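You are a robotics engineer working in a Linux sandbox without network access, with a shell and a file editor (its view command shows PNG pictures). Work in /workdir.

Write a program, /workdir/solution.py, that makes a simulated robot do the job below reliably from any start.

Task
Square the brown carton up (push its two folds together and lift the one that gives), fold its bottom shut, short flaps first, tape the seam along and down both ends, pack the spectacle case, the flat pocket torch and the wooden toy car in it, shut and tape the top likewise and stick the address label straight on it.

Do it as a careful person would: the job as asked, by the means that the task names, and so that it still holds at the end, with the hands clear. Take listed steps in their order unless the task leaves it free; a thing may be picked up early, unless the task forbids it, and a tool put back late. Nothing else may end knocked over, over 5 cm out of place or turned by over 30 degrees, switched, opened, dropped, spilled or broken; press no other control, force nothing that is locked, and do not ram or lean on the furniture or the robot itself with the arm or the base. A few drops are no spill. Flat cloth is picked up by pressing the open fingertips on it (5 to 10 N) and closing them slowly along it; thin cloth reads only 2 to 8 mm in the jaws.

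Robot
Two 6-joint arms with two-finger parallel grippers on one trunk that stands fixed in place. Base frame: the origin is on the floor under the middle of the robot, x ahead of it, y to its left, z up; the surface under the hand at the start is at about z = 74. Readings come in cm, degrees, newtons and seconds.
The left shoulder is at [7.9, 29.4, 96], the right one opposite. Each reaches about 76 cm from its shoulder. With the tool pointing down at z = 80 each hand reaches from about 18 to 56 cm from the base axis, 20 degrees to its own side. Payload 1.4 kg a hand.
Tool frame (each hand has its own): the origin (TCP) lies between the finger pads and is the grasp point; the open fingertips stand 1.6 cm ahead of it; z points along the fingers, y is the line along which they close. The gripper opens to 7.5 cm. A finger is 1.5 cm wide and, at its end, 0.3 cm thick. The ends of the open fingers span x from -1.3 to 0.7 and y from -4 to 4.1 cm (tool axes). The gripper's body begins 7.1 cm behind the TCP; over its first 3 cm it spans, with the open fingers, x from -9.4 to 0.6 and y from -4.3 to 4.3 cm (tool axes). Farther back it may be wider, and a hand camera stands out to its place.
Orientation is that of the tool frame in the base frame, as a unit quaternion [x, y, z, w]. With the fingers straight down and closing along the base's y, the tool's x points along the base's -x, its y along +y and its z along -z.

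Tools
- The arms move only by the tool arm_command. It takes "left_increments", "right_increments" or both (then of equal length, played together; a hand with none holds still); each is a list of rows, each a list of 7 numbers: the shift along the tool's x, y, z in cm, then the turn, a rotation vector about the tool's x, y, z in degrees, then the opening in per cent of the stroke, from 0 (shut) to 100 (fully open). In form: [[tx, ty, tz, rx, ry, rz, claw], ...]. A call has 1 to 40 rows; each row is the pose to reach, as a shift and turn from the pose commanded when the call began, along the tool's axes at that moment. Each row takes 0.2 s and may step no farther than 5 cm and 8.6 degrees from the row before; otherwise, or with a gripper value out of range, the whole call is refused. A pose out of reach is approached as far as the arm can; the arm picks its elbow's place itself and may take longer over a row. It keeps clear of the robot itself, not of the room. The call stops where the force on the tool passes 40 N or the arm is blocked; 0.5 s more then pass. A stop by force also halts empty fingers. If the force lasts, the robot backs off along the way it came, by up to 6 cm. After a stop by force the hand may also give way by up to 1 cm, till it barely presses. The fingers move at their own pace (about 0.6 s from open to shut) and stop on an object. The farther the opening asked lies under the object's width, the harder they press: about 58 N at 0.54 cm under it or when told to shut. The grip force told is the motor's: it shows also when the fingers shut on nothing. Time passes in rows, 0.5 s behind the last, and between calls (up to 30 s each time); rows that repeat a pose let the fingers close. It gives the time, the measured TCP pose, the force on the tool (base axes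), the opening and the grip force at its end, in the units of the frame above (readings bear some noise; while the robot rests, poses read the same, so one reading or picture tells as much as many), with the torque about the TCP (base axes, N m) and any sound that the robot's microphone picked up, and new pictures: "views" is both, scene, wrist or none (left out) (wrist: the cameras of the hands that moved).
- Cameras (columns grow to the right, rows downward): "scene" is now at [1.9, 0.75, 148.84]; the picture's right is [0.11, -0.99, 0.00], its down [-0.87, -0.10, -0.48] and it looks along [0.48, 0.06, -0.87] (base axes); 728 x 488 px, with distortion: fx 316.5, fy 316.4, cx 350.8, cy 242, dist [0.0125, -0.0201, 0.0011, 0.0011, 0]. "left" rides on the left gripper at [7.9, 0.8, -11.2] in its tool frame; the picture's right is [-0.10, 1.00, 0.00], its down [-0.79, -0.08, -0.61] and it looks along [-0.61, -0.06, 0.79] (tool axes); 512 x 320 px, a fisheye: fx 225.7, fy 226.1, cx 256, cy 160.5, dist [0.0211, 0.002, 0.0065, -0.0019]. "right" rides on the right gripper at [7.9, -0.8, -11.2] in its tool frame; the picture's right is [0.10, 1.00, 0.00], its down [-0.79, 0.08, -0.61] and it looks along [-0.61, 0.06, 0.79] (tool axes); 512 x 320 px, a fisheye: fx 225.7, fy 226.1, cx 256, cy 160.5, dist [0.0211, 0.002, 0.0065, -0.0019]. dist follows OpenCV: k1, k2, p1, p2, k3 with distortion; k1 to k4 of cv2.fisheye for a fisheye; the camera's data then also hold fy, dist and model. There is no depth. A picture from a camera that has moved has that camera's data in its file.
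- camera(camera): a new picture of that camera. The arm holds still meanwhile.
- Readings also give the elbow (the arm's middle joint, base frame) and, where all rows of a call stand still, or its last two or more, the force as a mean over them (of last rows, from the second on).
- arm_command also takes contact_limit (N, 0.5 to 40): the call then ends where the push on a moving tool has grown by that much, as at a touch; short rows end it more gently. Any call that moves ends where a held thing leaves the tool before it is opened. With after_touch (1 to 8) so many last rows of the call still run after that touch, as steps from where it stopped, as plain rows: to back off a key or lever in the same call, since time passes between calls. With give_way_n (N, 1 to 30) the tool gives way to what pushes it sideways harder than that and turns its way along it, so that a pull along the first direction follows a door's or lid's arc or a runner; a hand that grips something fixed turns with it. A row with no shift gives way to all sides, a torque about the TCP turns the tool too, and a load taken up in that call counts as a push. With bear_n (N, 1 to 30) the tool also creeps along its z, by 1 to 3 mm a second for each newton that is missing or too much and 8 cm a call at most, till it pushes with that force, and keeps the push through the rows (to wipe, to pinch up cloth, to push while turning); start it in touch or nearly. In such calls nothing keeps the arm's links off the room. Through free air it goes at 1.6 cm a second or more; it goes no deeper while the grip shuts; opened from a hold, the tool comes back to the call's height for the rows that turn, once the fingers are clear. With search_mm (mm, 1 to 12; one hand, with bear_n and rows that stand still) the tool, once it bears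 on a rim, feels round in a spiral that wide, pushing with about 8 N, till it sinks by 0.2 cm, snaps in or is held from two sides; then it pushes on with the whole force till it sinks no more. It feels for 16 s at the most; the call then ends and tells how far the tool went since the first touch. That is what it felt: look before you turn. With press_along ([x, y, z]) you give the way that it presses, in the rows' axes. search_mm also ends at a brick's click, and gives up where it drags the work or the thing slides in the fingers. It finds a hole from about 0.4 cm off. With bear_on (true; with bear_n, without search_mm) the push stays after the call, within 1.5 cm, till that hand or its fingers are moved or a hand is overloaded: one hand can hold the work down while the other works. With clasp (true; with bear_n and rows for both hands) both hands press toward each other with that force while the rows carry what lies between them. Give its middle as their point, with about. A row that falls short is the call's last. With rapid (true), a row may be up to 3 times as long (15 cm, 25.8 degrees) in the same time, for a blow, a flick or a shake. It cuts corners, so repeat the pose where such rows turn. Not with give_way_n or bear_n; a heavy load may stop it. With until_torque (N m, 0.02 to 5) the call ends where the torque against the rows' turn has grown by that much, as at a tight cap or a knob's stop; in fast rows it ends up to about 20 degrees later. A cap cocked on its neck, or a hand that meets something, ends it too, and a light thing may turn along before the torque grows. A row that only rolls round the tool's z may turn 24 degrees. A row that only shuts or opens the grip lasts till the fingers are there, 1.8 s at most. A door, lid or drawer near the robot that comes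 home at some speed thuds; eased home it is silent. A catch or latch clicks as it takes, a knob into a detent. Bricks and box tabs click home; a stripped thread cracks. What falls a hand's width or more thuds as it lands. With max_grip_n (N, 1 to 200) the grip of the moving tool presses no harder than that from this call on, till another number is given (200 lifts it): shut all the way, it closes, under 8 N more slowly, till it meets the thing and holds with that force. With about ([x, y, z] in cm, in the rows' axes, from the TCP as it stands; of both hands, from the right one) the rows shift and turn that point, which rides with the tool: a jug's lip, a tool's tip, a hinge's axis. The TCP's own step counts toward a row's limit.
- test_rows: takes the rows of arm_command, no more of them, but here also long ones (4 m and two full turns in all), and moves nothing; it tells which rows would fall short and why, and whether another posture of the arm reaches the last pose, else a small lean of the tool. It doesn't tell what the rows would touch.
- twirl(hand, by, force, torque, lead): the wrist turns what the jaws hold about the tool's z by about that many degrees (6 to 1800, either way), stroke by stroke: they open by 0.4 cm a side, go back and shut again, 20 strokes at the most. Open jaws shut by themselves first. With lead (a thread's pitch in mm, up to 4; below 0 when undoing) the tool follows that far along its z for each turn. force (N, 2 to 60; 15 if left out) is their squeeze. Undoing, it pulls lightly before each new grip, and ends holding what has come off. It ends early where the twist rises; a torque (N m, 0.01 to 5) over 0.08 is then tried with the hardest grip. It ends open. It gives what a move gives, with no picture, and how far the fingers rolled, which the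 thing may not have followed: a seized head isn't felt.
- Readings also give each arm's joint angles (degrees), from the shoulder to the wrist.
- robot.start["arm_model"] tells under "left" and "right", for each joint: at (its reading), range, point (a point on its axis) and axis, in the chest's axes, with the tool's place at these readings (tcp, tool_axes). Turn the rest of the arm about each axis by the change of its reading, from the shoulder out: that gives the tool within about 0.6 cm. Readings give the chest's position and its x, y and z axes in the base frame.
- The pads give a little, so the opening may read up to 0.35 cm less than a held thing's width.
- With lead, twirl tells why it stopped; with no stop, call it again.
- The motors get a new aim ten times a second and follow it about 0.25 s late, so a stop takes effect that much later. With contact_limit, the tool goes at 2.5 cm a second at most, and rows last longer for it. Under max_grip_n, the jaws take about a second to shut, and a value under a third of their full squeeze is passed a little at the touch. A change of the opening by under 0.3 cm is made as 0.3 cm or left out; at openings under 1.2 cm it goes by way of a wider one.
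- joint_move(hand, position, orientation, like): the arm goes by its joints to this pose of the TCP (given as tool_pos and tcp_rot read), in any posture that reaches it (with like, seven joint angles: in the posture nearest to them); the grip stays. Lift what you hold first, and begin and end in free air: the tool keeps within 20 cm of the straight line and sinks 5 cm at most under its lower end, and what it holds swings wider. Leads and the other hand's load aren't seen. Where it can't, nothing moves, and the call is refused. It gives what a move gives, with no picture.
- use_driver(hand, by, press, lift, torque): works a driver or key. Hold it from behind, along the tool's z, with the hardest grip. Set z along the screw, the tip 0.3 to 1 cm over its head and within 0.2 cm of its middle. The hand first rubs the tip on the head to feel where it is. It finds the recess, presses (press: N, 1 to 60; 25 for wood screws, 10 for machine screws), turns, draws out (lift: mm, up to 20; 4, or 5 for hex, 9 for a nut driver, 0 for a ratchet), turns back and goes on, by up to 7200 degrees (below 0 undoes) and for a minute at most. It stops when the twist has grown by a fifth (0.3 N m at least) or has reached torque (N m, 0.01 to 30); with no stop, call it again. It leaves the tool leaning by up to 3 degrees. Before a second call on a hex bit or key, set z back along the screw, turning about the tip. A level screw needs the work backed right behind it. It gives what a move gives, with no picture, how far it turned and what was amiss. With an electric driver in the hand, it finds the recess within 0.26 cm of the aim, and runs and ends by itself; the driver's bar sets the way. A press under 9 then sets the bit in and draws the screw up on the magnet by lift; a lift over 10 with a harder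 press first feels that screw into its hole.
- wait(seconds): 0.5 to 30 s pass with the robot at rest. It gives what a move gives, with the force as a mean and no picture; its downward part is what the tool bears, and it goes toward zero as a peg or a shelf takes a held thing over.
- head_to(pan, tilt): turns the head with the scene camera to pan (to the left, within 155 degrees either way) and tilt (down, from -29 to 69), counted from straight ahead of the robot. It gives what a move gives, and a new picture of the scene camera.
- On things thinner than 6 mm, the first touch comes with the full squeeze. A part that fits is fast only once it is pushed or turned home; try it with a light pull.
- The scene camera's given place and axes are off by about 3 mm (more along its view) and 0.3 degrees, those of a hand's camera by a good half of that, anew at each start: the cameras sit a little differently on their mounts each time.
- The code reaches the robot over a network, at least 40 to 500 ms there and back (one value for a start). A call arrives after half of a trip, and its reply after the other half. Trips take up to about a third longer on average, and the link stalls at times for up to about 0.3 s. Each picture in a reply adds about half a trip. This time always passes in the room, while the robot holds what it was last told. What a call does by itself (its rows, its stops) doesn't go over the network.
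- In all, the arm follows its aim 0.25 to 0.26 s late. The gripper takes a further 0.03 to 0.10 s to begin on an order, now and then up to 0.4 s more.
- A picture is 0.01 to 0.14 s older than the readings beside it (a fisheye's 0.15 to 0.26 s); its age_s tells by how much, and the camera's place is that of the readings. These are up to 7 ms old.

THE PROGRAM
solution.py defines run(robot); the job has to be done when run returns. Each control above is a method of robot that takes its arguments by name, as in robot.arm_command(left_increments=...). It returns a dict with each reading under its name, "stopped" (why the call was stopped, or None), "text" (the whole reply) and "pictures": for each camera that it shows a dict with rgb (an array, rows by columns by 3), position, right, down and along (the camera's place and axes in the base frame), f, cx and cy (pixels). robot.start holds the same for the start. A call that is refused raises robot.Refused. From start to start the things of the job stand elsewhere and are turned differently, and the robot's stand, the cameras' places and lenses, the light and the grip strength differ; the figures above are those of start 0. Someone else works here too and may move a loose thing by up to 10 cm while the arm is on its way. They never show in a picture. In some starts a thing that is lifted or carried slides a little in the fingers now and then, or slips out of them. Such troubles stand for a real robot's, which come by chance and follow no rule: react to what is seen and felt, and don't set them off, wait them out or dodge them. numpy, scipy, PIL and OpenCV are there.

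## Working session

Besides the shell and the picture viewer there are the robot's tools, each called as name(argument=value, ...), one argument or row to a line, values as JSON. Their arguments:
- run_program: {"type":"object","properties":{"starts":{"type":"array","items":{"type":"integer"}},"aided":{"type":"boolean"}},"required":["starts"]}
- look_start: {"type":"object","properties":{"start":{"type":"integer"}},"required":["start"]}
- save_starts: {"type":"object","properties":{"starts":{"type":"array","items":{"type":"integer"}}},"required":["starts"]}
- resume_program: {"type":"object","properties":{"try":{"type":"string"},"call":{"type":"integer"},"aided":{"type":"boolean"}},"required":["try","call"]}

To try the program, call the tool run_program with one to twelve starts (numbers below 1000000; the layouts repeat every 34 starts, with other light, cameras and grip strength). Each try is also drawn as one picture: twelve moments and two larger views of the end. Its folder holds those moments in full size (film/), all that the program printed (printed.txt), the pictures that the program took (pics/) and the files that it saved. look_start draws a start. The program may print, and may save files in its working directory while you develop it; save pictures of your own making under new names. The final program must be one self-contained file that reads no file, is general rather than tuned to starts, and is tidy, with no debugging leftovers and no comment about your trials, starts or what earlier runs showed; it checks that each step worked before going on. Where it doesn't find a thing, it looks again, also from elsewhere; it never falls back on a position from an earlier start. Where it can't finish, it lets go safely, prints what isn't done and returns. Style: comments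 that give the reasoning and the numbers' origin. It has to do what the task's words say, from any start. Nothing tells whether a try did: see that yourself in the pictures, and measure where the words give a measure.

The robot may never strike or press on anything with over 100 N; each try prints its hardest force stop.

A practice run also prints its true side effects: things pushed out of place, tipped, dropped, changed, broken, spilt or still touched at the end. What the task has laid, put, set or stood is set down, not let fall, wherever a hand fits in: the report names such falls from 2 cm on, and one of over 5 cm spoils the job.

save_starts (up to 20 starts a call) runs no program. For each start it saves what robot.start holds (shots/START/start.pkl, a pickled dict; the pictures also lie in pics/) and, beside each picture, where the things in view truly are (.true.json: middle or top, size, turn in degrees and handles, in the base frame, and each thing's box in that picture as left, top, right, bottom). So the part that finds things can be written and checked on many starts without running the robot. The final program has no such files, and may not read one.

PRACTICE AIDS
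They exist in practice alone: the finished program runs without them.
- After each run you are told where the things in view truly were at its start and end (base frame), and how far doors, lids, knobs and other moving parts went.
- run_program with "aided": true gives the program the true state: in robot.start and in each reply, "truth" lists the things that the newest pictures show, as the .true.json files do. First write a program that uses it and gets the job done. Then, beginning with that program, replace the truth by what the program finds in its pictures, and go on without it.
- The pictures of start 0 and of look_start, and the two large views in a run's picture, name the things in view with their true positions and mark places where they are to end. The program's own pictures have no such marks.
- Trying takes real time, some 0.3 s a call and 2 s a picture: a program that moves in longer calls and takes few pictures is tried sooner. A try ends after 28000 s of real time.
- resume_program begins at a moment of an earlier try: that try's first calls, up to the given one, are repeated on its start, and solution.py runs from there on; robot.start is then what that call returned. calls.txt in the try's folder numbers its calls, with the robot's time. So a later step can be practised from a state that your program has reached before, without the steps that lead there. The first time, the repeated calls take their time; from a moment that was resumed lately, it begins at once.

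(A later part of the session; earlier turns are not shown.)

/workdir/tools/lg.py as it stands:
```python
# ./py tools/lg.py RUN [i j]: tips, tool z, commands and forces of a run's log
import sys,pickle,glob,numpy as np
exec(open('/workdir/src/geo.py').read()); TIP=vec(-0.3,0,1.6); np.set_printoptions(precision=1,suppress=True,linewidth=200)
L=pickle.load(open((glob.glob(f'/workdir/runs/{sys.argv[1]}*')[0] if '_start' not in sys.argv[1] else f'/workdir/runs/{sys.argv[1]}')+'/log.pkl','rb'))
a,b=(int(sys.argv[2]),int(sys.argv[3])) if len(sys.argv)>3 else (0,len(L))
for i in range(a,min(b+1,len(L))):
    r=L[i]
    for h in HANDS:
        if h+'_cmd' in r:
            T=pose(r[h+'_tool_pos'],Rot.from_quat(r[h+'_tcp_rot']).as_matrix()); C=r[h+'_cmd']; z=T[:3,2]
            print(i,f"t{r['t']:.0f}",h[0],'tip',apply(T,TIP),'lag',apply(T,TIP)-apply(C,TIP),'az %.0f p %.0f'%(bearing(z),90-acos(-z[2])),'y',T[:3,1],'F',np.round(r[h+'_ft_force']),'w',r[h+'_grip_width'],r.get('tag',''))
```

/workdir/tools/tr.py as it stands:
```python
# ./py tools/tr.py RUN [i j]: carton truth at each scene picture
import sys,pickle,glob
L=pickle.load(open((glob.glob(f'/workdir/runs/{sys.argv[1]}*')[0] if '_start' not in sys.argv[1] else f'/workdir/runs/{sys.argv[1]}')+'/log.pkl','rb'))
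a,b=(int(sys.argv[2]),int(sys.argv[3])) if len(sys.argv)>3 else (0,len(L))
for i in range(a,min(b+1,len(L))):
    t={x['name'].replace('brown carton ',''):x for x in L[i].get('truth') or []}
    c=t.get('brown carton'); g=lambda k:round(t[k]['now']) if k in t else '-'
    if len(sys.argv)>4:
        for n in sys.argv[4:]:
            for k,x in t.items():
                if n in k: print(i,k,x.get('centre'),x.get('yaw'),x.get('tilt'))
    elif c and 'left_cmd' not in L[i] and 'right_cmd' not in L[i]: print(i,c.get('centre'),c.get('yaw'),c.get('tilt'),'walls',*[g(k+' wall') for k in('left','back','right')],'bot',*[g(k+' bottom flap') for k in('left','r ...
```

```bash
cd /workdir; cat src/steps6.py; for s in 100 114 124; do echo "-- $s"; sed -n '/== tape_seam/,$p' runs/083_start$s/printed.txt | tac | sed '/== tape_seam/q' | tac | grep -v "^   seen\|clasp" | cut -c1-140 | head -24; done
```

```text
# ---------------------------------------------------------------- the label
LABEL_HELD = vec(-4.3, 0, 0)  # the finger ends stop 1 cm short of the feeder
LABEL_ASIDE = 3.3  # from the seam, so that the label lies on one flap as on the leaflet


def label_grip(flip, slant, pitch=0):
    """The jaws over and under the end of the label that juts out."""
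    return tip_at(LABEL_HELD, rot(Y, pitch) @ frame(heading(slant), y=flip * Z))


def label_place(carton):
    return carton.T @ pose([0, LABEL_ASIDE, HEIGHT / 2 + CARD])


def laying(place, flip, slant, pitch):
    """The hand comes down till the label, drooping head first, has slid out flat. The lower finger stays clear of the top."""
    return [shifted(place @ label_grip(flip, slant, pitch), up * Z) for up in (10, 4, 1.0)]


def label_plan(job, carton):
    """At the feeder the forearm is low, so it has to keep well clear of the carton."""
    label, place = job.places["label"], label_place(carton)

    def way(flip, slant, taking, pitch):
        T = label @ label_grip(flip, slant, taking)
        return [shifted(T, -4 * label[:3, 0]), shifted(T, 0.2 * Z), shifted(T, 7 * Z + label[:3, 0]), *laying(place, flip, slant, pitch)]

    around = job.blocks["label"][:1] + [Block(carton.T, vec(LENGTH, WIDTH, HEIGHT) + 4)]
    return job.choose("left", way, [(1, -1), (0, -15, 15, -30, 30), (0, 10, 20, 30), (20, 26, 32)], opening=[4, 4, 0, 0, 0, 0],
                      cost=lambda flip, slant, taking, pitch: 0.03 * (abs(slant) + taking + pitch - 20), enough=2.0,
                      skip=["label", "carton"], work=[around] * 3 + [carton.blocks()] * 3)


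def labelling_place(job):
    """The nearest place for the carton that leaves the left hand room at the feeder."""
    best = (label_plan(job, job.carton).score + 0.5, job.carton.T)
    moves = itertools.product((-8, -6, -4, 0, 4), (-17, -14, -10, -6, 0, 6), (0, -13, -25))
    for x, y, yaw in sorted(moves, key=lambda move: np.linalg.norm(move * vec(1, 1, 0.5)))[1:]:
        carton = job.carton.moved(vec(x, y, 0), yaw)
        free = min(room(filled(carton.hull()), job.others("carton")), job.inside_edge(corners(carton.hull()[0])) + 4)
        if best[0] < 0 and free > 1.5:
            score = label_plan(job, carton).score
            if score > best[0] and slide_plan(job, carton).score > -1.5:
                best = (score, carton.T)
    return best[1]


def see_label(job, place):
    """Where the label lies on the carton, from its white part between the head and the end that may still be held up."""
    sight = job.look()
    white = ~grown(~grown(sight.mask("grey") & (sight.light > 0.1), 2), 2)
    score = np.where(white, 1.0, np.where(sight.mask("card", "tape"), -1.0, 0.0))
    flat = sight.draw([prism(place @ pose(5 * X), oblong(14, 18), 0, 0)]) > 0

    def solids(x, y, yaw):
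        return [prism(place @ pose([x, y, 0], rot(Z, yaw)) @ pose(-0.9 * X), oblong(LABEL[0] - 1.8, LABEL[1]), 0, 0)]

    (x, y, yaw), share, against = sight.fit(score * flat, solids, [(0, y, 0) for y in (-2, 0, 2)], (1.5, 1.5, 8))
    if TRACE or KEEP.get("label"): print("   label %.1f %.1f %.1f" % (x, y, yaw), round(share, 2), round(against, 2), true_label(job))
    return place @ pose([x, y, 0], rot(Z, yaw)) if share > 0.25 and against < 0.1 else None


@again_if_missed
def take_label(job, deeper):
    """Peels the label off its feeder."""
    job.search("label")
    slide_to(job, labelling_place(job), 1.5, 10)
    job.park("right")
    label, plan = job.places["label"], feasible(label_plan(job, job.carton), "reach the label")
    job.opening["left"] = 4
    job.travel("left", plan.way[0])
    if job.find("label", job.look()) and differ(job.places["label"], label, 1.2, 6):
        raise Missed("the label has moved")
    job.settle({"left": plan.way[0]}, turn=True)
    job.move("left", job.ahead("left", shifted(plan.way[1], deeper * label[:3, 0])), step=1)
    for _ in range(3):
        job.jaws("left", 0)
        # With the feeder's plate between them the jaws read 0.3 cm. Opened wide, they would pull the sticky label down.
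        if job.width("left") < 0.15:
            break
        job.jaws("left", 1.0)
        job.move("left", shifted(job.aim["left"], -0.8 * label[:3, 0]), step=0.5)
    else:
        raise Failed("cannot get hold of the label")
    job.label_grip = plan.choice[0], plan.choice[1], plan.choice[3]
    job.move("left", plan.way[2], step=0.8)


def lay_label(job):
    """Holds the label flat on the carton, where it slides freely till it is pressed, and puts it straight by sight."""
    if not job.label_grip:
        take_label(job, 0)
    elif job.find("label", job.look()):
        take_label(job, 0.8)
    flip, slant, pitch = job.label_grip
    job.load["left"] = Block(inv(label_grip(flip, slant)) @ pose([1, 0, -1.5]), (9, LABEL[1], 3)).balls()
    job.travel("left", laying(label_place(job.carton), flip, slant, pitch)[0], 0.75)
    job.load["left"] = job.load["left"][:0]
    place = aim = label_place(see_again(job))
    for _ in range(3):
        over, near, low = laying(aim, flip, slant, pitch)
        job.move("left", job.ahead("left", near), step=1.5, turn=4)
        job.move("left", job.ahead("left", low), step=0.7)
        seen = see_label(job, place)
        if seen is None:
            job.move("left", over)
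            raise Failed("the label does not show on the carton")
        if not differ(seen, place, 1.2, 2.5):
            break
        job.move("left", job.ahead("left", near), step=1)
        aim = place @ inv(seen) @ aim
    else:
        job.move("left", job.ahead("left", laying(aim, flip, slant, pitch)[2]), step=0.7, turn=3)


def stick_label(job):
    """The right hand presses the label's head on before the left one lets go, and then all of it, from head to tail.
    It dabs, since rubbing drags the carton along, and the left hand steadies the carton by the near flap."""
    if not job.label_laid:
        lay_label(job)
    carton, place = job.carton, label_place(job.carton)
    bounds = [apply(place, [x, y, 0]) for x, y in ((3.5, 0), (5, 2.5), (5, -2.5), (-5, -2.5), (-5, 2.5))]
    dabs = [apply(place, [x, y, 0]) for i, x in enumerate(np.linspace(5.2, -5.2, 17)) for y in [(0,), (2.5, -2.5)][i % 2]]
    corner = apply(carton.T, [-7.5, -4.5, HEIGHT / 2 + CARD])
    pin = feasible(job.choose("left", lambda pitch, swing: come_down(pointing(corner, pitch, bearing(carton.seam) + swing)),
                              [(25, 35, 45), (-15, 0, 15, 30)], cost=lambda pitch, swing: 0.03 * abs(pitch - 35) + 0.02 * abs(swing),
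                              opening=0, skip=["carton"], work=[carton.blocks()] * 2, enough=2.0), "hold the carton").way

    def way(*slope):
        return [pointing(p, *slope) for p in [bounds[0] + 5 * Z, *bounds]]

    mates = [job.body("left")] * 2 + job.shapes("left", pin[1:], 0) * (len(bounds) - 1)
    plan = feasible(job.choose("right", way, [(80, 70, 60, 50), range(-60, 101, 20), (0, 90, -90, 180)], opening=0, skip=["carton"],
                               cost=lambda pitch, azimuth, roll: 0.02 * (80 - pitch), enough=2.5, mates=mates,
                               work=[carton.blocks()] * len(mates)), "press the label on")
    job.opening["right"] = 0
    job.travel("right", plan.way[0])
    job.move("right", job.ahead("right", shifted(plan.way[1], 1.5 * Z)), step=1)
    job.feel(["right"], -Z, 4, 0.25)
    if job.label_grip:
        job.label_grip, job.label_laid = None, True
        job.jaws("left", 1.2)
        job.move("left", *[shifted(job.aim["left"], -back * place[:3, 0] + up * Z) for back, up in ((4, 0.4), (7, 5))], step=1)
    job.opening["left"] = 0
    job.travel("left", pin[0])
    job.press("left", pin[1], -18 * Z)
    pressed = shifted(job.aim["right"], -bounds[0])
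    job.move("right", shifted(job.aim["right"], 1.2 * Z))
    job.move("right", *[shifted(pressed, p + up * Z) for p in dabs for up in (1.2, 1.2, 0.4, -0.3, -0.3, 1.2)])
    job.move("right", shifted(job.aim["right"], 5 * Z))
    job.move("left", pin[0], step=1.2)
    job.park(*HANDS)
    place = label_place(see_again(job))
    seen = see_label(job, place)
    if seen is None or differ(seen, place, 3, 5):
        raise Failed("the label is not straight on the carton")
-- 100
== tape_seam #783 t1838 cpu71
== slide_to #784 t1838 cpu71
== take_label #791 t1859 cpu73
   label -6.2 2.1 -0.2 0.0 0.0 true yaw -29 tilt 0 z[81.4, 81.6]
Trouble: the label does not show on the carton
   at #797  ['stick_label:2929', 'lay_label:2916']
== take_stock #800 t1876 cpu74
== slide_to #802 t1876 cpu74
== take_label #809 t1898 cpu76
   label -0.4 -2.5 -32.2 0.57 0.01 true yaw -35 tilt 19 z[84.5, 89.1]
   label -1.3 -2.0 -15.7 0.47 0.0 true yaw -16 tilt 5 z[84.5, 88.1]
   label -0.2 -0.4 -2.8 0.56 0.0 true yaw -6 tilt 12 z[84.5, 88.7]
  !! margin 824 left -1.9 [ -61.   46.   12.  -23.   54. -120.] lay_label
== lay_label #824 t1922 cpu77
  !! margin 839 left -1.9 [ -61.   46.   12.  -23.   54. -120.] stick_label
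  !! margin 840 left -3.7 [ -62.   28.   30.  -21.   56. -122.] stick_label
#840 t1944 l [ 43.5 -12.3  86.4] e [ 4.1 -3.8 -5.2] 1 F [ 1. -2. -1.] w 1.2  left hand out of reach, approached as far as the arm can: row 3
   label -1.5 -4.0 15.2 0.44 0.0 true yaw 17 tilt 0 z[84.5, 84.5]
Trouble: the label is not straight on the carton
   at #857  ['stick_label:2965']
== take_stock #859 t2016 cpu79
   label -1.4 -4.0 15.0 0.45 0.0 true yaw 17 tilt 0 z[84.5, 84.5]
Trouble: the label is not straight on the carton
   at #890  ['stick_label:2965']
-- 114
== tape_seam #972 t2202 cpu135
Trouble: cannot find the label
   at #977  ['stick_label:2929', 'lay_label:2901', 'take_label:2875', 'search:1162']
== take_stock #979 t2211 cpu136
Trouble: cannot find the label
   at #984  ['stick_label:2929', 'lay_label:2901', 'take_label:2875', 'search:1162']
== take_stock #986 t2221 cpu137
Trouble: cannot find the label
   at #991  ['stick_label:2929', 'lay_label:2901', 'take_label:2875', 'search:1162']
== take_stock #993 t2230 cpu137
Trouble: cannot find the label
   at #998  ['stick_label:2929', 'lay_label:2901', 'take_label:2875', 'search:1162']
== moved tape gun #1011 t2262 cpu138
== return_gun #1012 t2262 cpu138
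Not done: stick the label on
== done #1012 t2262 cpu138
                                                                                                                                            
-- 124
== tape_seam #787 t1708 cpu110
== slide_to #829 t1788 cpu121
  plan -1.8 reach the label (1, -30, 30, 20) l work1/ball34@0=0.0
Trouble: cannot get hold of the label
   at #843  ['stick_label:2929', 'lay_label:2901', 'take_label:2893']
== take_stock #847 t1824 cpu122
== slide_to #848 t1824 cpu122
== take_label #854 t1838 cpu122
   label 0.0 -0.1 -0.9 0.59 0.01 true yaw 0 tilt 0 z[84.5, 85.8]
== lay_label #859 t1846 cpu123
   label -0.6 0.0 -0.9 0.53 0.0 true yaw 0 tilt 0 z[84.5, 84.5]
== stick_label #890 t1935 cpu126
== moved tape gun #903 t1955 cpu127
== return_gun #904 t1955 cpu127
The carton is packed, taped and labelled.
== done #904 t1955 cpu127
                                                                                                                                            
```

```bash
cd /workdir; ./py tools/tr.py 083_start114 0 1000 "address label" | awk '{k=$0; sub(/^[0-9]+ /,"",k); if(k!=p) print; p=k}' | head; echo; ./py tools/tr.py 083_start100 780 858 "address label" | awk '{k=$0; sub(/^[0-9]+ /,"",k); if(k!=p) print; p=k}' | head -30;  ./py tools/lg.py 083_start100 784 824 | cut -c1-130
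```

```text
0 address label [61.7, 6.5, 81.5] -76.0 0
145 address label [66.4, 7.3, 87.2] -70.0 19
146 address label [66.5, 7.0, 88.2] -73.0 15
147 address label [68.6, 12.9, 88.6] -65.0 22
148 address label [10.0, 67.8, 112.5] 45.0 27
149 address label [10.1, 67.8, 112.6] 44.0 26
151 address label [10.0, 67.8, 112.6] 44.0 26
153 address label [58.3, 19.3, 87.3] -51.0 19
154 address label [58.3, 19.3, 87.4] -51.0 18
156 address label [58.7, 19.3, 83.5] -50.0 18

780 address label [75.4, 1.1, 81.5] -80.0 0
807 address label [75.4, 1.0, 81.6] -80.0 0
808 address label [75.8, 0.3, 83.7] -92.0 33
809 address label [75.3, 1.6, 86.8] -98.0 50
810 address label [45.9, -16.0, 91.9] -169.0 63
811 address label [45.8, -16.0, 91.9] -169.0 64
812 address label [44.7, -18.0, 88.6] -170.0 41
813 address label [43.7, -18.6, 86.8] -175.0 20
814 address label [43.6, -18.6, 86.8] -176.0 19
815 address label [43.5, -18.2, 88.1] 179.0 34
816 address label [45.4, -17.7, 88.0] -154.0 36
817 address label [45.1, -17.8, 86.2] -156.0 5
818 address label [45.1, -17.8, 86.3] -157.0 5
819 address label [44.8, -17.5, 87.8] -158.0 34
820 address label [47.0, -17.3, 88.2] -145.0 37
821 address label [47.2, -17.5, 86.6] -147.0 11
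822 address label [47.2, -17.5, 86.6] -147.0 12
823 address label [46.6, -17.3, 88.1] -149.0 35
824 address label [47.4, -17.4, 86.9] -149.0 17
825 address label [47.2, -17.5, 87.1] -154.0 23
826 address label [47.0, -17.5, 87.2] -155.0 25
827 address label [47.0, -17.5, 87.2] -156.0 26
828 address label [46.9, -17.5, 87.3] -157.0 27
829 address label [46.8, -17.5, 87.3] -158.0 28
830 address label [46.7, -17.4, 87.4] -159.0 29
831 address label [46.6, -17.4, 87.4] -160.0 29
832 address label [46.5, -17.4, 87.4] -161.0 30
833 address label [46.4, -17.3, 87.5] -162.0 31
834 address label [46.4, -17.3, 87.5] -163.0 32
835 address label [46.2, -17.3, 87.6] -164.0 35
786 t1852 l tip [67.7  0.3 81.3] lag [ 0.4  0.6 -0.2] az 10 p 0 y [-0.  0. -1.] F [-1.  2.  2.] w 4.0 
788 t1853 l tip [67.3 -0.3 81.5] lag [ 0.5  0.6 -0.3] az 10 p -0 y [ 0. -0. -1.] F [0. 0. 1.] w 4.0 
789 t1855 l tip [71.1  0.6 82. ] lag [0.4 0.7 0. ] az 10 p -0 y [ 0. -0. -1.] F [-3.  2.  2.] w 4.0 
790 t1857 l tip [71.1  0.5 81.9] lag [ 0.4  0.6 -0. ] az 10 p -0 y [ 0. -0. -1.] F [-1.  1.  0.] w 0.0 
791 t1859 l tip [72.5  1.1 88.1] lag [ 0.4  0.5 -0.4] az 10 p 0 y [ 0.  0. -1.] F [ 2. -1. -2.] w 0.0 take_label
792 t1863 l tip [ 45.2 -13.2  94.7] lag [ 0.8  0.4 -0.1] az -50 p 20 y [-0.2  0.3 -0.9] F [ 2. -2. -1.] w 0.0 
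794 t1865 l tip [ 44.2 -13.4  88.9] lag [ 0.7  0.4 -0.1] az -51 p 20 y [-0.2  0.3 -0.9] F [-0.  0.  2.] w 0.0 
795 t1867 l tip [ 44.3 -13.5  85.8] lag [ 0.6  0.4 -0. ] az -51 p 20 y [-0.2  0.3 -0.9] F [-0.  0.  1.] w 0.0 
797 t1869 l tip [ 44.9 -13.1  94.5] lag [ 0.5  0.4 -0.3] az -51 p 20 y [-0.2  0.3 -0.9] F [-0. -0. -1.] w 0.0 
798 t1876 l tip [  9.6  54.5 102.4] lag [0.2 0.2 0. ] az 83 p 80 y [-1.   0.1  0. ] F [ 1.  1. -0.] w 0.0 
804 t1890 l tip [67.6  0.3 81.2] lag [ 0.4  0.5 -0.3] az 10 p 0 y [-0.  0. -1.] F [-2.  1.  1.] w 4.0 
806 t1892 l tip [67.3 -0.3 81.5] lag [ 0.5  0.5 -0.2] az 10 p 0 y [ 0. -0. -1.] F [ 1. -1. -0.] w 4.0 
807 t1894 l tip [71.9  0.7 82. ] lag [0.5 0.7 0.1] az 10 p -0 y [ 0. -0. -1.] F [-3.  2.  2.] w 4.0 
808 t1896 l tip [72.   0.8 82.2] lag [0.5 0.8 0.2] az 10 p -1 y [ 0. -0. -1.] F [-2.  0.  2.] w 0.0 
809 t1898 l tip [72.6  1.2 88.2] lag [ 0.4  0.6 -0.3] az 10 p -0 y [ 0. -0. -1.] F [ 2. -1. -1.] w 0.0 take_label
810 t1902 l tip [ 45.1 -13.   94.5] lag [ 0.8  0.4 -0.3] az -50 p 20 y [-0.2  0.3 -0.9] F [ 1. -2. -0.] w 0.0 
812 t1904 l tip [ 44.2 -13.5  89.1] lag [0.6 0.4 0. ] az -51 p 20 y [-0.2  0.3 -0.9] F [-1.  1.  1.] w 0.0 
813 t1906 l tip [ 44.5 -13.5  85.7] lag [ 0.7  0.4 -0.1] az -51 p 20 y [-0.2  0.3 -0.9] F [-1.  1.  1.] w 0.0 
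815 t1908 l tip [ 44.4 -13.5  88.7] lag [ 0.6  0.4 -0.2] az -51 p 20 y [-0.2  0.3 -0.9] F [ 1. -0. -1.] w 0.0 
816 t1911 l tip [ 44.5 -13.6  89.1] lag [0.5 0.3 0.1] az -19 p 20 y [-0.3  0.1 -0.9] F [-1.  2.  1.] w 0.0 
817 t1913 l tip [ 44.3 -13.2  85.6] lag [ 0.5  0.4 -0.1] az -19 p 21 y [-0.3  0.1 -0.9] F [0. 1. 2.] w 0.0 
819 t1915 l tip [ 44.3 -13.2  88.6] lag [ 0.6  0.4 -0.3] az -19 p 20 y [-0.3  0.1 -0.9] F [ 0.  1. -1.] w 0.0 
820 t1917 l tip [ 45.8 -13.5  89.1] lag [0.6 0.3 0.1] az -4 p 20 y [-0.3  0.  -0.9] F [-2.  1.  1.] w 0.0 
821 t1918 l tip [ 45.6 -13.2  85.7] lag [ 0.6  0.3 -0. ] az -3 p 20 y [-0.3  0.  -0.9] F [0. 0. 1.] w 0.0 
823 t1921 l tip [ 45.6 -13.2  88.5] lag [ 0.6  0.4 -0.3] az -3 p 20 y [-0.3  0.  -0.9] F [-0.  1. -2.] w 0.0 
824 t1922 l tip [ 46.  -13.2  86. ] lag [ 0.7  0.4 -0.1] az -1 p 20 y [-0.3  0.  -0.9] F [-1.  2.  2.] w 0.0 lay_label
```

```bash
cd /workdir; grep -n -i "label" src/see.py; ./py tools/lg.py 083_start124 830 856 | cut -c1-130;  ./py tools/tr.py 083_start124 828 858 "address label" | awk '{k=$0; sub(/^[0-9]+ /,"",k); if(k!=p) print; p=k}' | head -8; ./py tools/lg.py 083_start114 141 149 | cut -c1-130; ./py tools/pic.py 083_start100 787 -c 1 -s 1 -z 1
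```

```text
208:# The label, with x toward its yellow head, lies on top of its feeder and juts out at the other end.
209:LABEL, FEEDER = (11.4, 7.6), (11.8, 12.0, 7.5)
212:def label_solids(T):
213:    return [prism(T, oblong(*LABEL), 0, 0)]
216:def feeder_blocks(label):
217:    return [Block(label @ pose([2.6, 0, -FEEDER[2] / 2]), FEEDER), Block(label, (*LABEL, 0.2))]
220:def find_label(sight, allowed):
228:            return [prism(T @ pose([-4.7, 0, 0]), oblong(*LABEL), FEEDER[2], FEEDER[2])]
266:         "label": Kind(find_label, label_solids, feeder_blocks)}
830 t1791 r tip [  9.6 -54.4 102. ] lag [ 0.2 -0.  -0.3] az -79 p 80 y [1.  0.1 0. ] F [ 0.  0. -1.] w 0.0 
831 t1798 l tip [ 53.8 -14.6  81.6] lag [ 0.  -0.2  0.1] az -8 p 26 y [0.5 0.2 0.9] F [-1.  2.  1.] w 4.0 
833 t1799 l tip [ 53.8 -14.4  81.4] lag [-0.  -0.2 -0. ] az -7 p 26 y [0.4 0.2 0.9] F [ 0. -2.  0.] w 4.0 
834 t1800 l tip [ 57.5 -12.6  82. ] lag [ 0.1 -0.2  0.3] az -7 p 25 y [0.4 0.2 0.9] F [-3.  4.  0.] w 4.0 
835 t1802 l tip [ 57.6 -12.5  82.4] lag [ 0.2 -0.1  0.7] az -7 p 24 y [0.4 0.2 0.9] F [-1.  1.  1.] w 0.84 
836 t1805 l tip [ 57.6 -12.6  82.4] lag [ 0.2 -0.1  0.7] az -7 p 24 y [0.4 0.2 0.9] F [ 1. -2.  0.] w 1.3 
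837 t1806 l tip [ 57.1 -12.9  82.5] lag [ 0.4 -0.1  0.8] az -7 p 24 y [0.4 0.2 0.9] F [0. 4. 1.] w 0.87 
838 t1807 l tip [ 57.1 -12.9  82.5] lag [ 0.4 -0.1  0.7] az -7 p 24 y [0.4 0.2 0.9] F [2. 1. 0.] w 0.78 
839 t1809 l tip [ 57.  -12.9  82.5] lag [ 0.4 -0.   0.7] az -7 p 24 y [0.4 0.2 0.9] F [1. 1. 1.] w 1.02 
840 t1810 l tip [ 56.6 -13.1  82.5] lag [0.6 0.1 0.8] az -6 p 24 y [0.4 0.2 0.9] F [ 6. -4.  1.] w 1.02 
841 t1812 l tip [ 56.6 -13.   82.7] lag [0.6 0.1 0.9] az -6 p 23 y [0.4 0.2 0.9] F [ 5. -1. -1.] w 0.68 
842 t1813 l tip [ 56.4 -13.   82.5] lag [0.4 0.1 0.7] az -6 p 24 y [0.4 0.2 0.9] F [1. 1. 1.] w 0.96 
843 t1814 l tip [ 55.8 -13.3  82.5] lag [0.6 0.2 0.7] az -6 p 24 y [0.4 0.2 0.9] F [ 4. -2.  0.] w 0.99 
844 t1815 l tip [ 55.4 -13.5  82. ] lag [ 0.1 -0.   0.2] az -7 p 25 y [0.4 0.2 0.9] F [ 2. -0.  0.] w 1.98 
845 t1824 l tip [  9.4  54.3 102.4] lag [ 0.  -0.   0.1] az 86 p 80 y [-1.   0.1  0. ] F [0. 0. 1.] w 1.98 
849 t1832 l tip [58.7  1.1 81.5] lag [ 0.1 -0.1  0. ] az -42 p 10 y [-0.1  0.1 -1. ] F [ 1. -1.  1.] w 3.97 
851 t1833 l tip [58.6  1.2 81.4] lag [ 0.  -0.2 -0.1] az -43 p 10 y [-0.1  0.1 -1. ] F [-2.  0.  1.] w 3.97 
852 t1834 l tip [61.6 -1.4 82. ] lag [-0.  -0.1  0.2] az -43 p 9 y [-0.1  0.1 -1. ] F [-2.  1.  1.] w 3.97 
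853 t1836 l tip [61.8 -1.4 83.1] lag [ 0.2 -0.1  1.3] az -43 p 7 y [-0.1  0.1 -1. ] F [-2.  3.  4.] w 0.03 
854 t1838 l tip [62.3 -2.2 88.3] lag [-0.   0.  -0.2] az -43 p 10 y [-0.1  0.1 -1. ] F [ 2. -0. -1.] w 0.03 take_label
855 t1842 l tip [ 36.  -26.   94.9] lag [-0.  -0.2  0.1] az -41 p 20 y [-0.3  0.2 -0.9] F [ 1. -3. -1.] w 0.03 
828 address label [60.7, -11.5, 81.5] -64.0 0
835 address label [60.7, -11.5, 82.0] -64.0 0
836 address label [60.7, -11.5, 81.8] -64.0 0
837 address label [60.7, -11.5, 82.0] -64.0 0
839 address label [60.6, -11.5, 81.9] -64.0 0
840 address label [60.6, -11.5, 81.8] -64.0 0
841 address label [60.6, -11.5, 81.9] -64.0 0
842 address label [60.5, -11.6, 81.8] -64.0 0
141 t284 l tip [45.   7.5 74.7] lag [ 0.4  0.9 -0.3] az -109 p 75 y [ 0.3  0.9 -0.3] F [-2.  4.  0.] w 0.0 
141 t284 r tip [ 31.8 -27.9  74.3] lag [-0.5 -1.  -0.5] az 70 p 75 y [0.3 0.9 0.3] F [ 1. -2. -2.] w 0.0 
142 t286 l tip [44.6  8.6 75.4] lag [-1.6  1.5  0.5] az -133 p 74 y [ 0.4  0.9 -0.3] F [-10.   5.   5.] w 0.0 
142 t286 r tip [ 30.5 -26.4  74.2] lag [-0.8 -1.  -0.6] az 66 p 76 y [0.4 0.9 0.2] F [-0. -4. -1.] w 0.0 
143 t287 l tip [44.4  9.6 75.6] lag [-3.4  2.3  1.1] az -150 p 71 y [ 0.4  0.9 -0.3] F [-14.   8.   6.] w 0.0 
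143 t287 r tip [ 29.4 -24.8  74.3] lag [-1.1 -1.2 -0.7] az 60 p 76 y [0.5 0.8 0.2] F [-0. -4. -1.] w 0.0 
144 t289 l tip [44.5  9.9 75.1] lag [-3.9  1.6  1.2] az -149 p 71 y [ 0.4  0.9 -0.3] F [-6.  4.  6.] w 0.0 slide_carton
144 t289 r tip [ 29.3 -24.9  74.2] lag [-0.2 -0.5 -0.4] az 60 p 77 y [0.5 0.8 0.2] F [-1. -2. -0.] w 0.0 slide_carton
145 t290 l tip [53.3  9.7 78.9] lag [ 3.4 -1.2 -2. ] az -90 p 74 y [ 0.5  0.8 -0.2] F [-1.  0. -2.] w 0.0 
145 t290 r tip [ 28.  -27.2  81.3] lag [-0.  -0.3 -0.3] az 60 p 76 y [0.5 0.8 0.2] F [ 1. -0. -0.] w 0.0 
147 t294 l tip [55.4 14.5 80. ] lag [ 46.  -39.8 -22.4] az -77 p 75 y [ 0.4  0.9 -0.2] F [-1.  0. -1.] w 0.0 
148 t299 l tip [  9.4  54.5 103.4] lag [-0.1  0.1  1. ] az 86 p 80 y [-1.   0.1  0. ] F [ 0.  1. -0.] w 0.0 
149 t302 r tip [  9.6 -54.3 102.5] lag [0.1 0.  0.1] az -85 p 79 y [ 1.   0.1 -0. ] F [ 1. -1. -1.] w 0.0 
```

```bash
cd /workdir; sed -n 1,215p src/steps3.py; grep -v "^   seen\|^     cmd" runs/083_start114/printed.txt | head -24 | cut -c1-150
```

```text
# ---------------------------------------------------------------- forming the carton
# Angle of the short walls and the squeeze (N) at it, which falls as the walls get a lever. Past 100 degrees a wall
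# would meet the left hand.
SQUEEZE = [(2, 24), (4, 24), (7, 23), (15, 16), (22, 12), (35, 8), (50, 6), (70, 4), (90, 4), (102, 4)]
SPRUNG = 45  # about where the walls spring back to
OUTWARD = {"left": -1, "right": 1}


def on_its_side(flat, shear):
    """The flat carton with its short walls raised, on the long wall that was under."""
    right = flat[:3, 0]
    T = pose(flat[:3, 3] + (cos(shear) - 1) * WIDTH / 2 * right, frame(cross(right, Z), x=right))
    return Carton(T, shear).resting()


def at_fold(hand, flat, slope, angle=2, force=0.0, outside=0.0, height=0.7):
    """The closed finger ends against a fold, pressing toward the other one. The right fold rises with the angle.

    The hand's slope is its tilt away from the carton, its lean toward the robot, a half turn or none, and how much nearer
    to the robot than the fold's middle it is. A leaning hand rolls, so that the lowest corner of its finger ends leads.
    """
    tilt, lean, roll, nearer = slope
    out = OUTWARD[hand] * flat[:3, 0]
    middle = flat[:3, 3] - nearer * flat[:3, 1] + height * Z
    p = middle + ((LENGTH + WIDTH) / 2 + outside) * out
    push = -force * cos(angle / 2) * out
    if hand == "right":
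        p = p + WIDTH * (out * (cos(angle) - cos(2)) + Z * (sin(angle) - sin(2)))
        push = force * unit(middle - (LENGTH + WIDTH) / 2 * out - p)
    else:
        p = p + np.clip(angle - 50, 0, 40) / 80 * Z
        tilt += max(0, angle - 100 + 0.75 * (90 - 2 * tilt)) * 0.4
    R = frame(-Z * cos(tilt) - out * sin(tilt), x=-flat[:3, 1]) @ rot(Z, roll + OUTWARD[hand] * min(lean, 20))
    return loaded(hand, tip_at(p, rot(flat[:3, 0], lean) @ R), (push, p))


def hardest(hand, flat, slope):
    """The hardest squeeze that a hand can give. The robot takes an arm for blocked if a joint lags by over 22 degrees."""
    resting, pressing = (solve(hand, at_fold(hand, flat, slope, 2, force))[0] for force in (0, 20))
    return 20 * 19.5 / np.abs(pressing - resting).max()


def folds_plan(job, stages, skip=()):
    """Slopes with which both hands can follow the carton through stages of its flat place, the angle and the force.

    If they only slide it, the hands may stand more upright, and they may be at the flaps' edges too.
    """
    def way(hand, tilt, lean, roll, nearer):
        slope = tilt, lean, roll, nearer
        if lean and roll or opens and hardest(hand, stages[0][0], slope) < 25:
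            return None
        if all(solve(hand, at_fold(hand, flat, slope, *stage))[1] > 2 for flat, *stage in stages):
            return (come_down(at_fold(hand, stages[0][0], slope, outside=2.8))
                    + [at_fold(hand, flat, slope, angle) for flat, angle, _ in stages])

    def cost(tilt, lean, roll, nearer):
        # At a lean of 50 degrees the hand's camera is as low as the finger ends.
        return 0.04 * abs(tilt - tilts[0]) + 0.015 * lean + 0.06 * max(0, lean - 40) + 0.3 * nearer / places[-1]

    opens = stages[-1][1] > 2
    tilts, places = ((28, 20, 36), (0, 3)) if opens else ((15, 25, 35), (0, 5, 10))
    best = Plan(-99.0, None, None)
    for nearer in places:
        if best.score < 0.8:
            plan = job.choose_both(way, [tilts, range(0, 51, 10), (0, 180), [nearer]], opening=0, enough=2.0, cost=cost,
                                   skip=["carton", *skip])
            best = max(best, plan, key=lambda entry: entry.score)
    return best


def feel_table(job, plan):
    """Brings the finger ends down beside the folds and gives the height that they read on the table."""
    flat = job.places["carton"]
    for hand in HANDS:
        job.opening[hand] = 0
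        job.travel(hand, shifted(plan.way[hand][0], Z))
    sight = job.look()
    if not job.review(sight) or not job.find("carton", sight) or differ(job.places["carton"], flat, 1.2, 4):
        raise Missed("something has moved")
    job.put("carton", flat)
    # The finger ends can be 2 cm higher or lower than they read.
    job.glide(**{h: [job.ahead(h, shifted(plan.way[h][1], 1.8 * Z))] for h in HANDS}, step=1)
    return {h: tip[2] - TABLE for h, tip in job.feel(HANDS, -Z, farthest=5.2).items()}


class Squeeze:
    """Both hands on the folds of the flat carton.

    Pushed at its outer corners the carton is at dead centre, and only a push at the creases between the two layers opens
    it. These lie 0.35 and 0.9 cm over the table. So the hands' height is put right again and again as the wrists bend.
    """

    def __init__(self, job, plan, heights):
        self.job, self.slopes, self.flat, self.angle = job, plan.choice, job.places["carton"], 2
        felt = feel_table(job, plan)
        # A leaning hand that drags on the table digs in, so the hands keep above it till they have met the folds.
        job.glide(**{h: [shifted(job.aim[h], Z)] for h in HANDS})
        self.height = {h: felt[h] + max(above, 0.35) for h, above in zip(HANDS, heights)}
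        self.outside, self.lift = dict.fromkeys(HANDS, 2.2), dict.fromkeys(HANDS, 0.3)
        self.level(0)
        # The command for a push lies higher than the fold, so the hands must touch before they push.
        for outside in np.arange(1.9, -2.5, -0.45):
            self.outside = dict.fromkeys(HANDS, outside)
            self.level(0, 0.8)
            if self.slack() < -1.1:
                self.outside = {h: outside + self.behind(h) for h in HANDS}
                self.height = {h: felt[h] + above for h, above in zip(HANDS, heights)}
                return
        raise Stopped("the fingers do not meet the folds")

    def unloaded(self, hand):
        return apply(at_fold(hand, self.flat, self.slopes[hand], self.angle, 0, self.outside[hand], self.height[hand]), TIP)

    def behind(self, hand):
        return OUTWARD[hand] * self.flat[:3, 0] @ (self.job.tip(hand) - self.unloaded(hand))

    def slack(self):
        """How much nearer to each other the finger ends are than they should be."""
        return -sum(map(self.behind, HANDS))

    def follow(self, stages, **options):
        # Each newton bends the hand down by 0.013 cm more than it reads.
        self.job.glide(**{h: [at_fold(h, self.flat, self.slopes[h], angle, force, self.outside[h],
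                                      self.height[h] + self.lift[h] + 0.013 * force) for angle, force in stages]
                          for h in HANDS}, **options)
        self.angle = stages[-1][0]

    def level(self, force, share=1.0):
        self.follow([(self.angle, force)], step=0.7)
        for h in HANDS:
            self.lift[h] += np.clip(share * (self.unloaded(h)[2] + 0.013 * force - self.job.tip(h)[2]), -0.4, 0.4)

    def hold(self, force):
        self.level(force)
        if self.slack() > 1 + force / 12:
            raise Stopped("a finger has slid over its fold")

    def carry(self, goal, force, up):
        """Takes the carton to another place, so far above the table."""
        self.height = {h: z + up for h, z in self.height.items()}
        for self.flat in [self.flat] * (up > 0) + slide_way(self.flat, goal):
            self.job.put("carton", self.flat)
            self.hold(force)
        self.height = {h: z - up for h, z in self.height.items()}


def leave_folds(job, flat):
    rise = Z - 0.3 * X * (flat[0, 3] > 42)  # far out, the hands don't reach straight up
    job.glide(**{h: [shifted(job.aim[h], 3 * OUTWARD[h] * flat[:3, 0] + up * rise) for up in (1.5, 7)] for h in HANDS})


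def slide_way(flat, goal, count=0):
    return [blend(flat, goal, t) for t in np.linspace(0, 1, count or 1 + steps(flat, goal, 2.5, 5))]


def sliding(flat, goal):
    return [(place, 2, 5) for place in slide_way(flat, goal, 4)]


def opening(flat, goal):
    return ([(flat, *SQUEEZE[0])] + [(place, *SQUEEZE[3]) for place in slide_way(flat, goal, 3)]
            + [(goal, *stage) for stage in SQUEEZE[6::3]] + [(goal, 80, 4), (goal, SPRUNG, 0)])


def slide_carton(job, goal):
    """Slides the flat carton between the finger ends, which just clear the table."""
    plan = feasible(folds_plan(job, sliding(job.places["carton"], goal)), "slide the carton")
    squeeze = Squeeze(job, plan, (0.35, 0.6))
    squeeze.carry(goal, 3.5, 0)
    squeeze.level(0)


def open_carton(job, goal, height, harder):
    """Squeezes the two folds together and lifts the right one on its arc. Once the folds have opened a little they are
    grooves that hold the finger ends, and the carton can be carried by them to where it is wanted next."""
    flat = job.places["carton"]
    squeeze = Squeeze(job, feasible(folds_plan(job, opening(flat, goal)), "reach the carton's folds"), (0.15, height))
    limit = min(31, *[hardest(hand, flat, slope) for hand, slope in squeeze.slopes.items()])
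    stages = [(angle, min(limit, force * harder)) for angle, force in SQUEEZE]
    for share in (0.3, 0.55, 0.8, 1):
        squeeze.hold(share * stages[0][1])
    squeeze.follow(stages[:4], step=1)
    if differ(flat, goal, 1, 3):
        squeeze.carry(goal, stages[3][1], 1.0)
    squeeze.follow(stages[3:7], step=1)
    # At 50 degrees, a carton that has come up flat keeps the hands 3.7 cm farther apart.
    if squeeze.slack() < -1.5:
        return squeeze.follow([(35, 6), (20, 6), (7, 6), (2, 5), (2, 0)], step=1)
    squeeze.follow(SQUEEZE[7:], step=1)
    job.call("wait", seconds=8)
    squeeze.follow([(90, 3), (70, 2), (55, 1), (SPRUNG, 0)], step=1.5)


def choose_places(job):
    """Where to leave the opened carton for standing it up, and whether to slide it there before opening it.

    The nearer it has to lie to the robot, the more it must be turned to the left hand, which takes it by a flap.
    The loose things are taken to be away, and the room that all this takes is reserved.
    """
    def goals():
        yield flat
        grid = [lying(x, y, yaw) for x, y, yaw in itertools.product(range(35, 51, 3), range(-34, -1, 4), range(-130, -69, 10))
                if yaw < -100 + 4 * (x - 39)]
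        good = lying(48, -20, -85), lying(41, -30, -120)
        yield from sorted(grid, key=lambda T: min((0.6 * vec(*gap(T, flat)) + gap(T, G)) @ vec(1, 0.3) for G in good))
        # In a tight spot, the best place of the grid is improved by small steps.
        for step in [sign * step for step in np.diag([1, 2, 4]) for sign in (1, -1)] * 3:
            if best[1] is not None and best[0] < 0:
                yield lying(*vec(*best[1][:2, 3], bearing(best[1][:3, 0])) + step)

    flat, fixed, best = job.places["carton"], job.others("carton", *LOOSE), (-99, None)
    for goal in goals():
        free = 2 if goal is flat else room(filled(KINDS["carton"].blocks(goal)), fixed)
== survey #3 t8 cpu1
#10 t39 l [31.7 22.4 81.1] e [ 0.7 -1.6 -0.1] 50 F [-2.  0.  0.] w 3.42 stopped in row 4 (left hand): the held thing left the tool; the commanded pose
== moved spectacle case #29 t73 cpu20
== moved wooden toy car #44 t103 cpu21
   heard 51 thud
#51 t120 l [51.7 10.2 88.6] e [ -6.3 -13.8   7.3] 8 F [-4.  2. -1.] w 0.0 stopped in row 5 (left hand): the held thing left the tool; the commanded po
== moved flat pocket torch #70 t157 cpu23
  plan -0.0 reach the carton's folds ((28, 10, 0, 0), (20, 0, 0, 0)) l own@1=0.1 r own@5=0.4
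#80 t176 l [29.4  0.8 77. ] e [-0.1  0.1  0.9] 0 F [ 1. -1.  1.] w 0.0  left hand out of reach, approached as far as the arm can: row 1 (row 1: the ar
#80 t176 r [ 42.6 -42.2  76.4] e [-0.1 -0.1  0.1] 1 F [-0. -0.  0.] w 0.0  left hand out of reach, approached as far as the arm can: row 1 (row 1: the
#81 t177 l [29.3  0.8 77. ] e [-0.   0.   0.3] 0 F [-1. -0.  1.] w 0.0  left hand out of reach, approached as far as the arm can: row 1 (row 1: the ar
#81 t177 r [ 42.6 -42.2  76. ] e [-0.1 -0.2 -0. ] 1 F [-3.  2.  1.] w 0.0  left hand out of reach, approached as far as the arm can: row 1 (row 1: the
#84 t180 l [29.3  0.8 77. ] e [0.  0.  0.9] 0 F [-1.  0.  1.] w 0.0  left hand out of reach, approached as far as the arm can: row 1 (row 1: the arm w
#84 t180 r [ 42.6 -42.2  75.2] e [-0.1 -0.2  0. ] 1 F [ 0. -1.  3.] w 0.0  left hand out of reach, approached as far as the arm can: row 1 (row 1: the
#88 t184 l [29.3  0.8 77. ] e [-0.   0.   1.2] 0 F [-0. -1.  1.] w 0.0  left hand out of reach, approached as far as the arm can: row 1 (row 1: the ar
#91 t188 l [29.3  0.8 77. ] e [0.  0.  0.9] 0 F [-0.  0.  0.] w 0.0  left hand out of reach, approached as far as the arm can: row 1 (row 1: the arm w
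  plan -0.6 slide the carton ((15, 0, 0, 0), (15, 0, 0, 0)) l label@5=-0.6 r own@5=1.7
== slide_carton #144 t289 cpu50
  !! margin 145 left -3.3 [-19.  79. -76.  90. -15.  11.] leave_folds
#145 t290 l [53.  10.3 80.4] e [ 3.1 -1.1 -2.1] 8 F [-1.  0. -2.] w 0.0  left hand out of reach, approached as far as the arm can: row 5 (row 5: joint
#145 t290 r [ 27.6 -27.4  82.8] e [-0.  -0.2 -0.3] 1 F [ 1. -0. -0.] w 0.0  left hand out of reach, approached as far as the arm can: row 5 (row 5: jo
  !! margin 147 left -1.3 [-18.  78. -71.  78. -15.  11.] park
#147 t294 l [55.1 15.1 81.4] e [ 45.7 -38.7 -22.4] 109 F [-1.  0. -1.] w 0.0 stopped in row 6 (left hand): the force on the tool passed its limit at 4
Trouble: a move was stopped in row 6 (left hand): the force on the tool passed its limit at 40 N (the readings are from after the stop); the commanded
```

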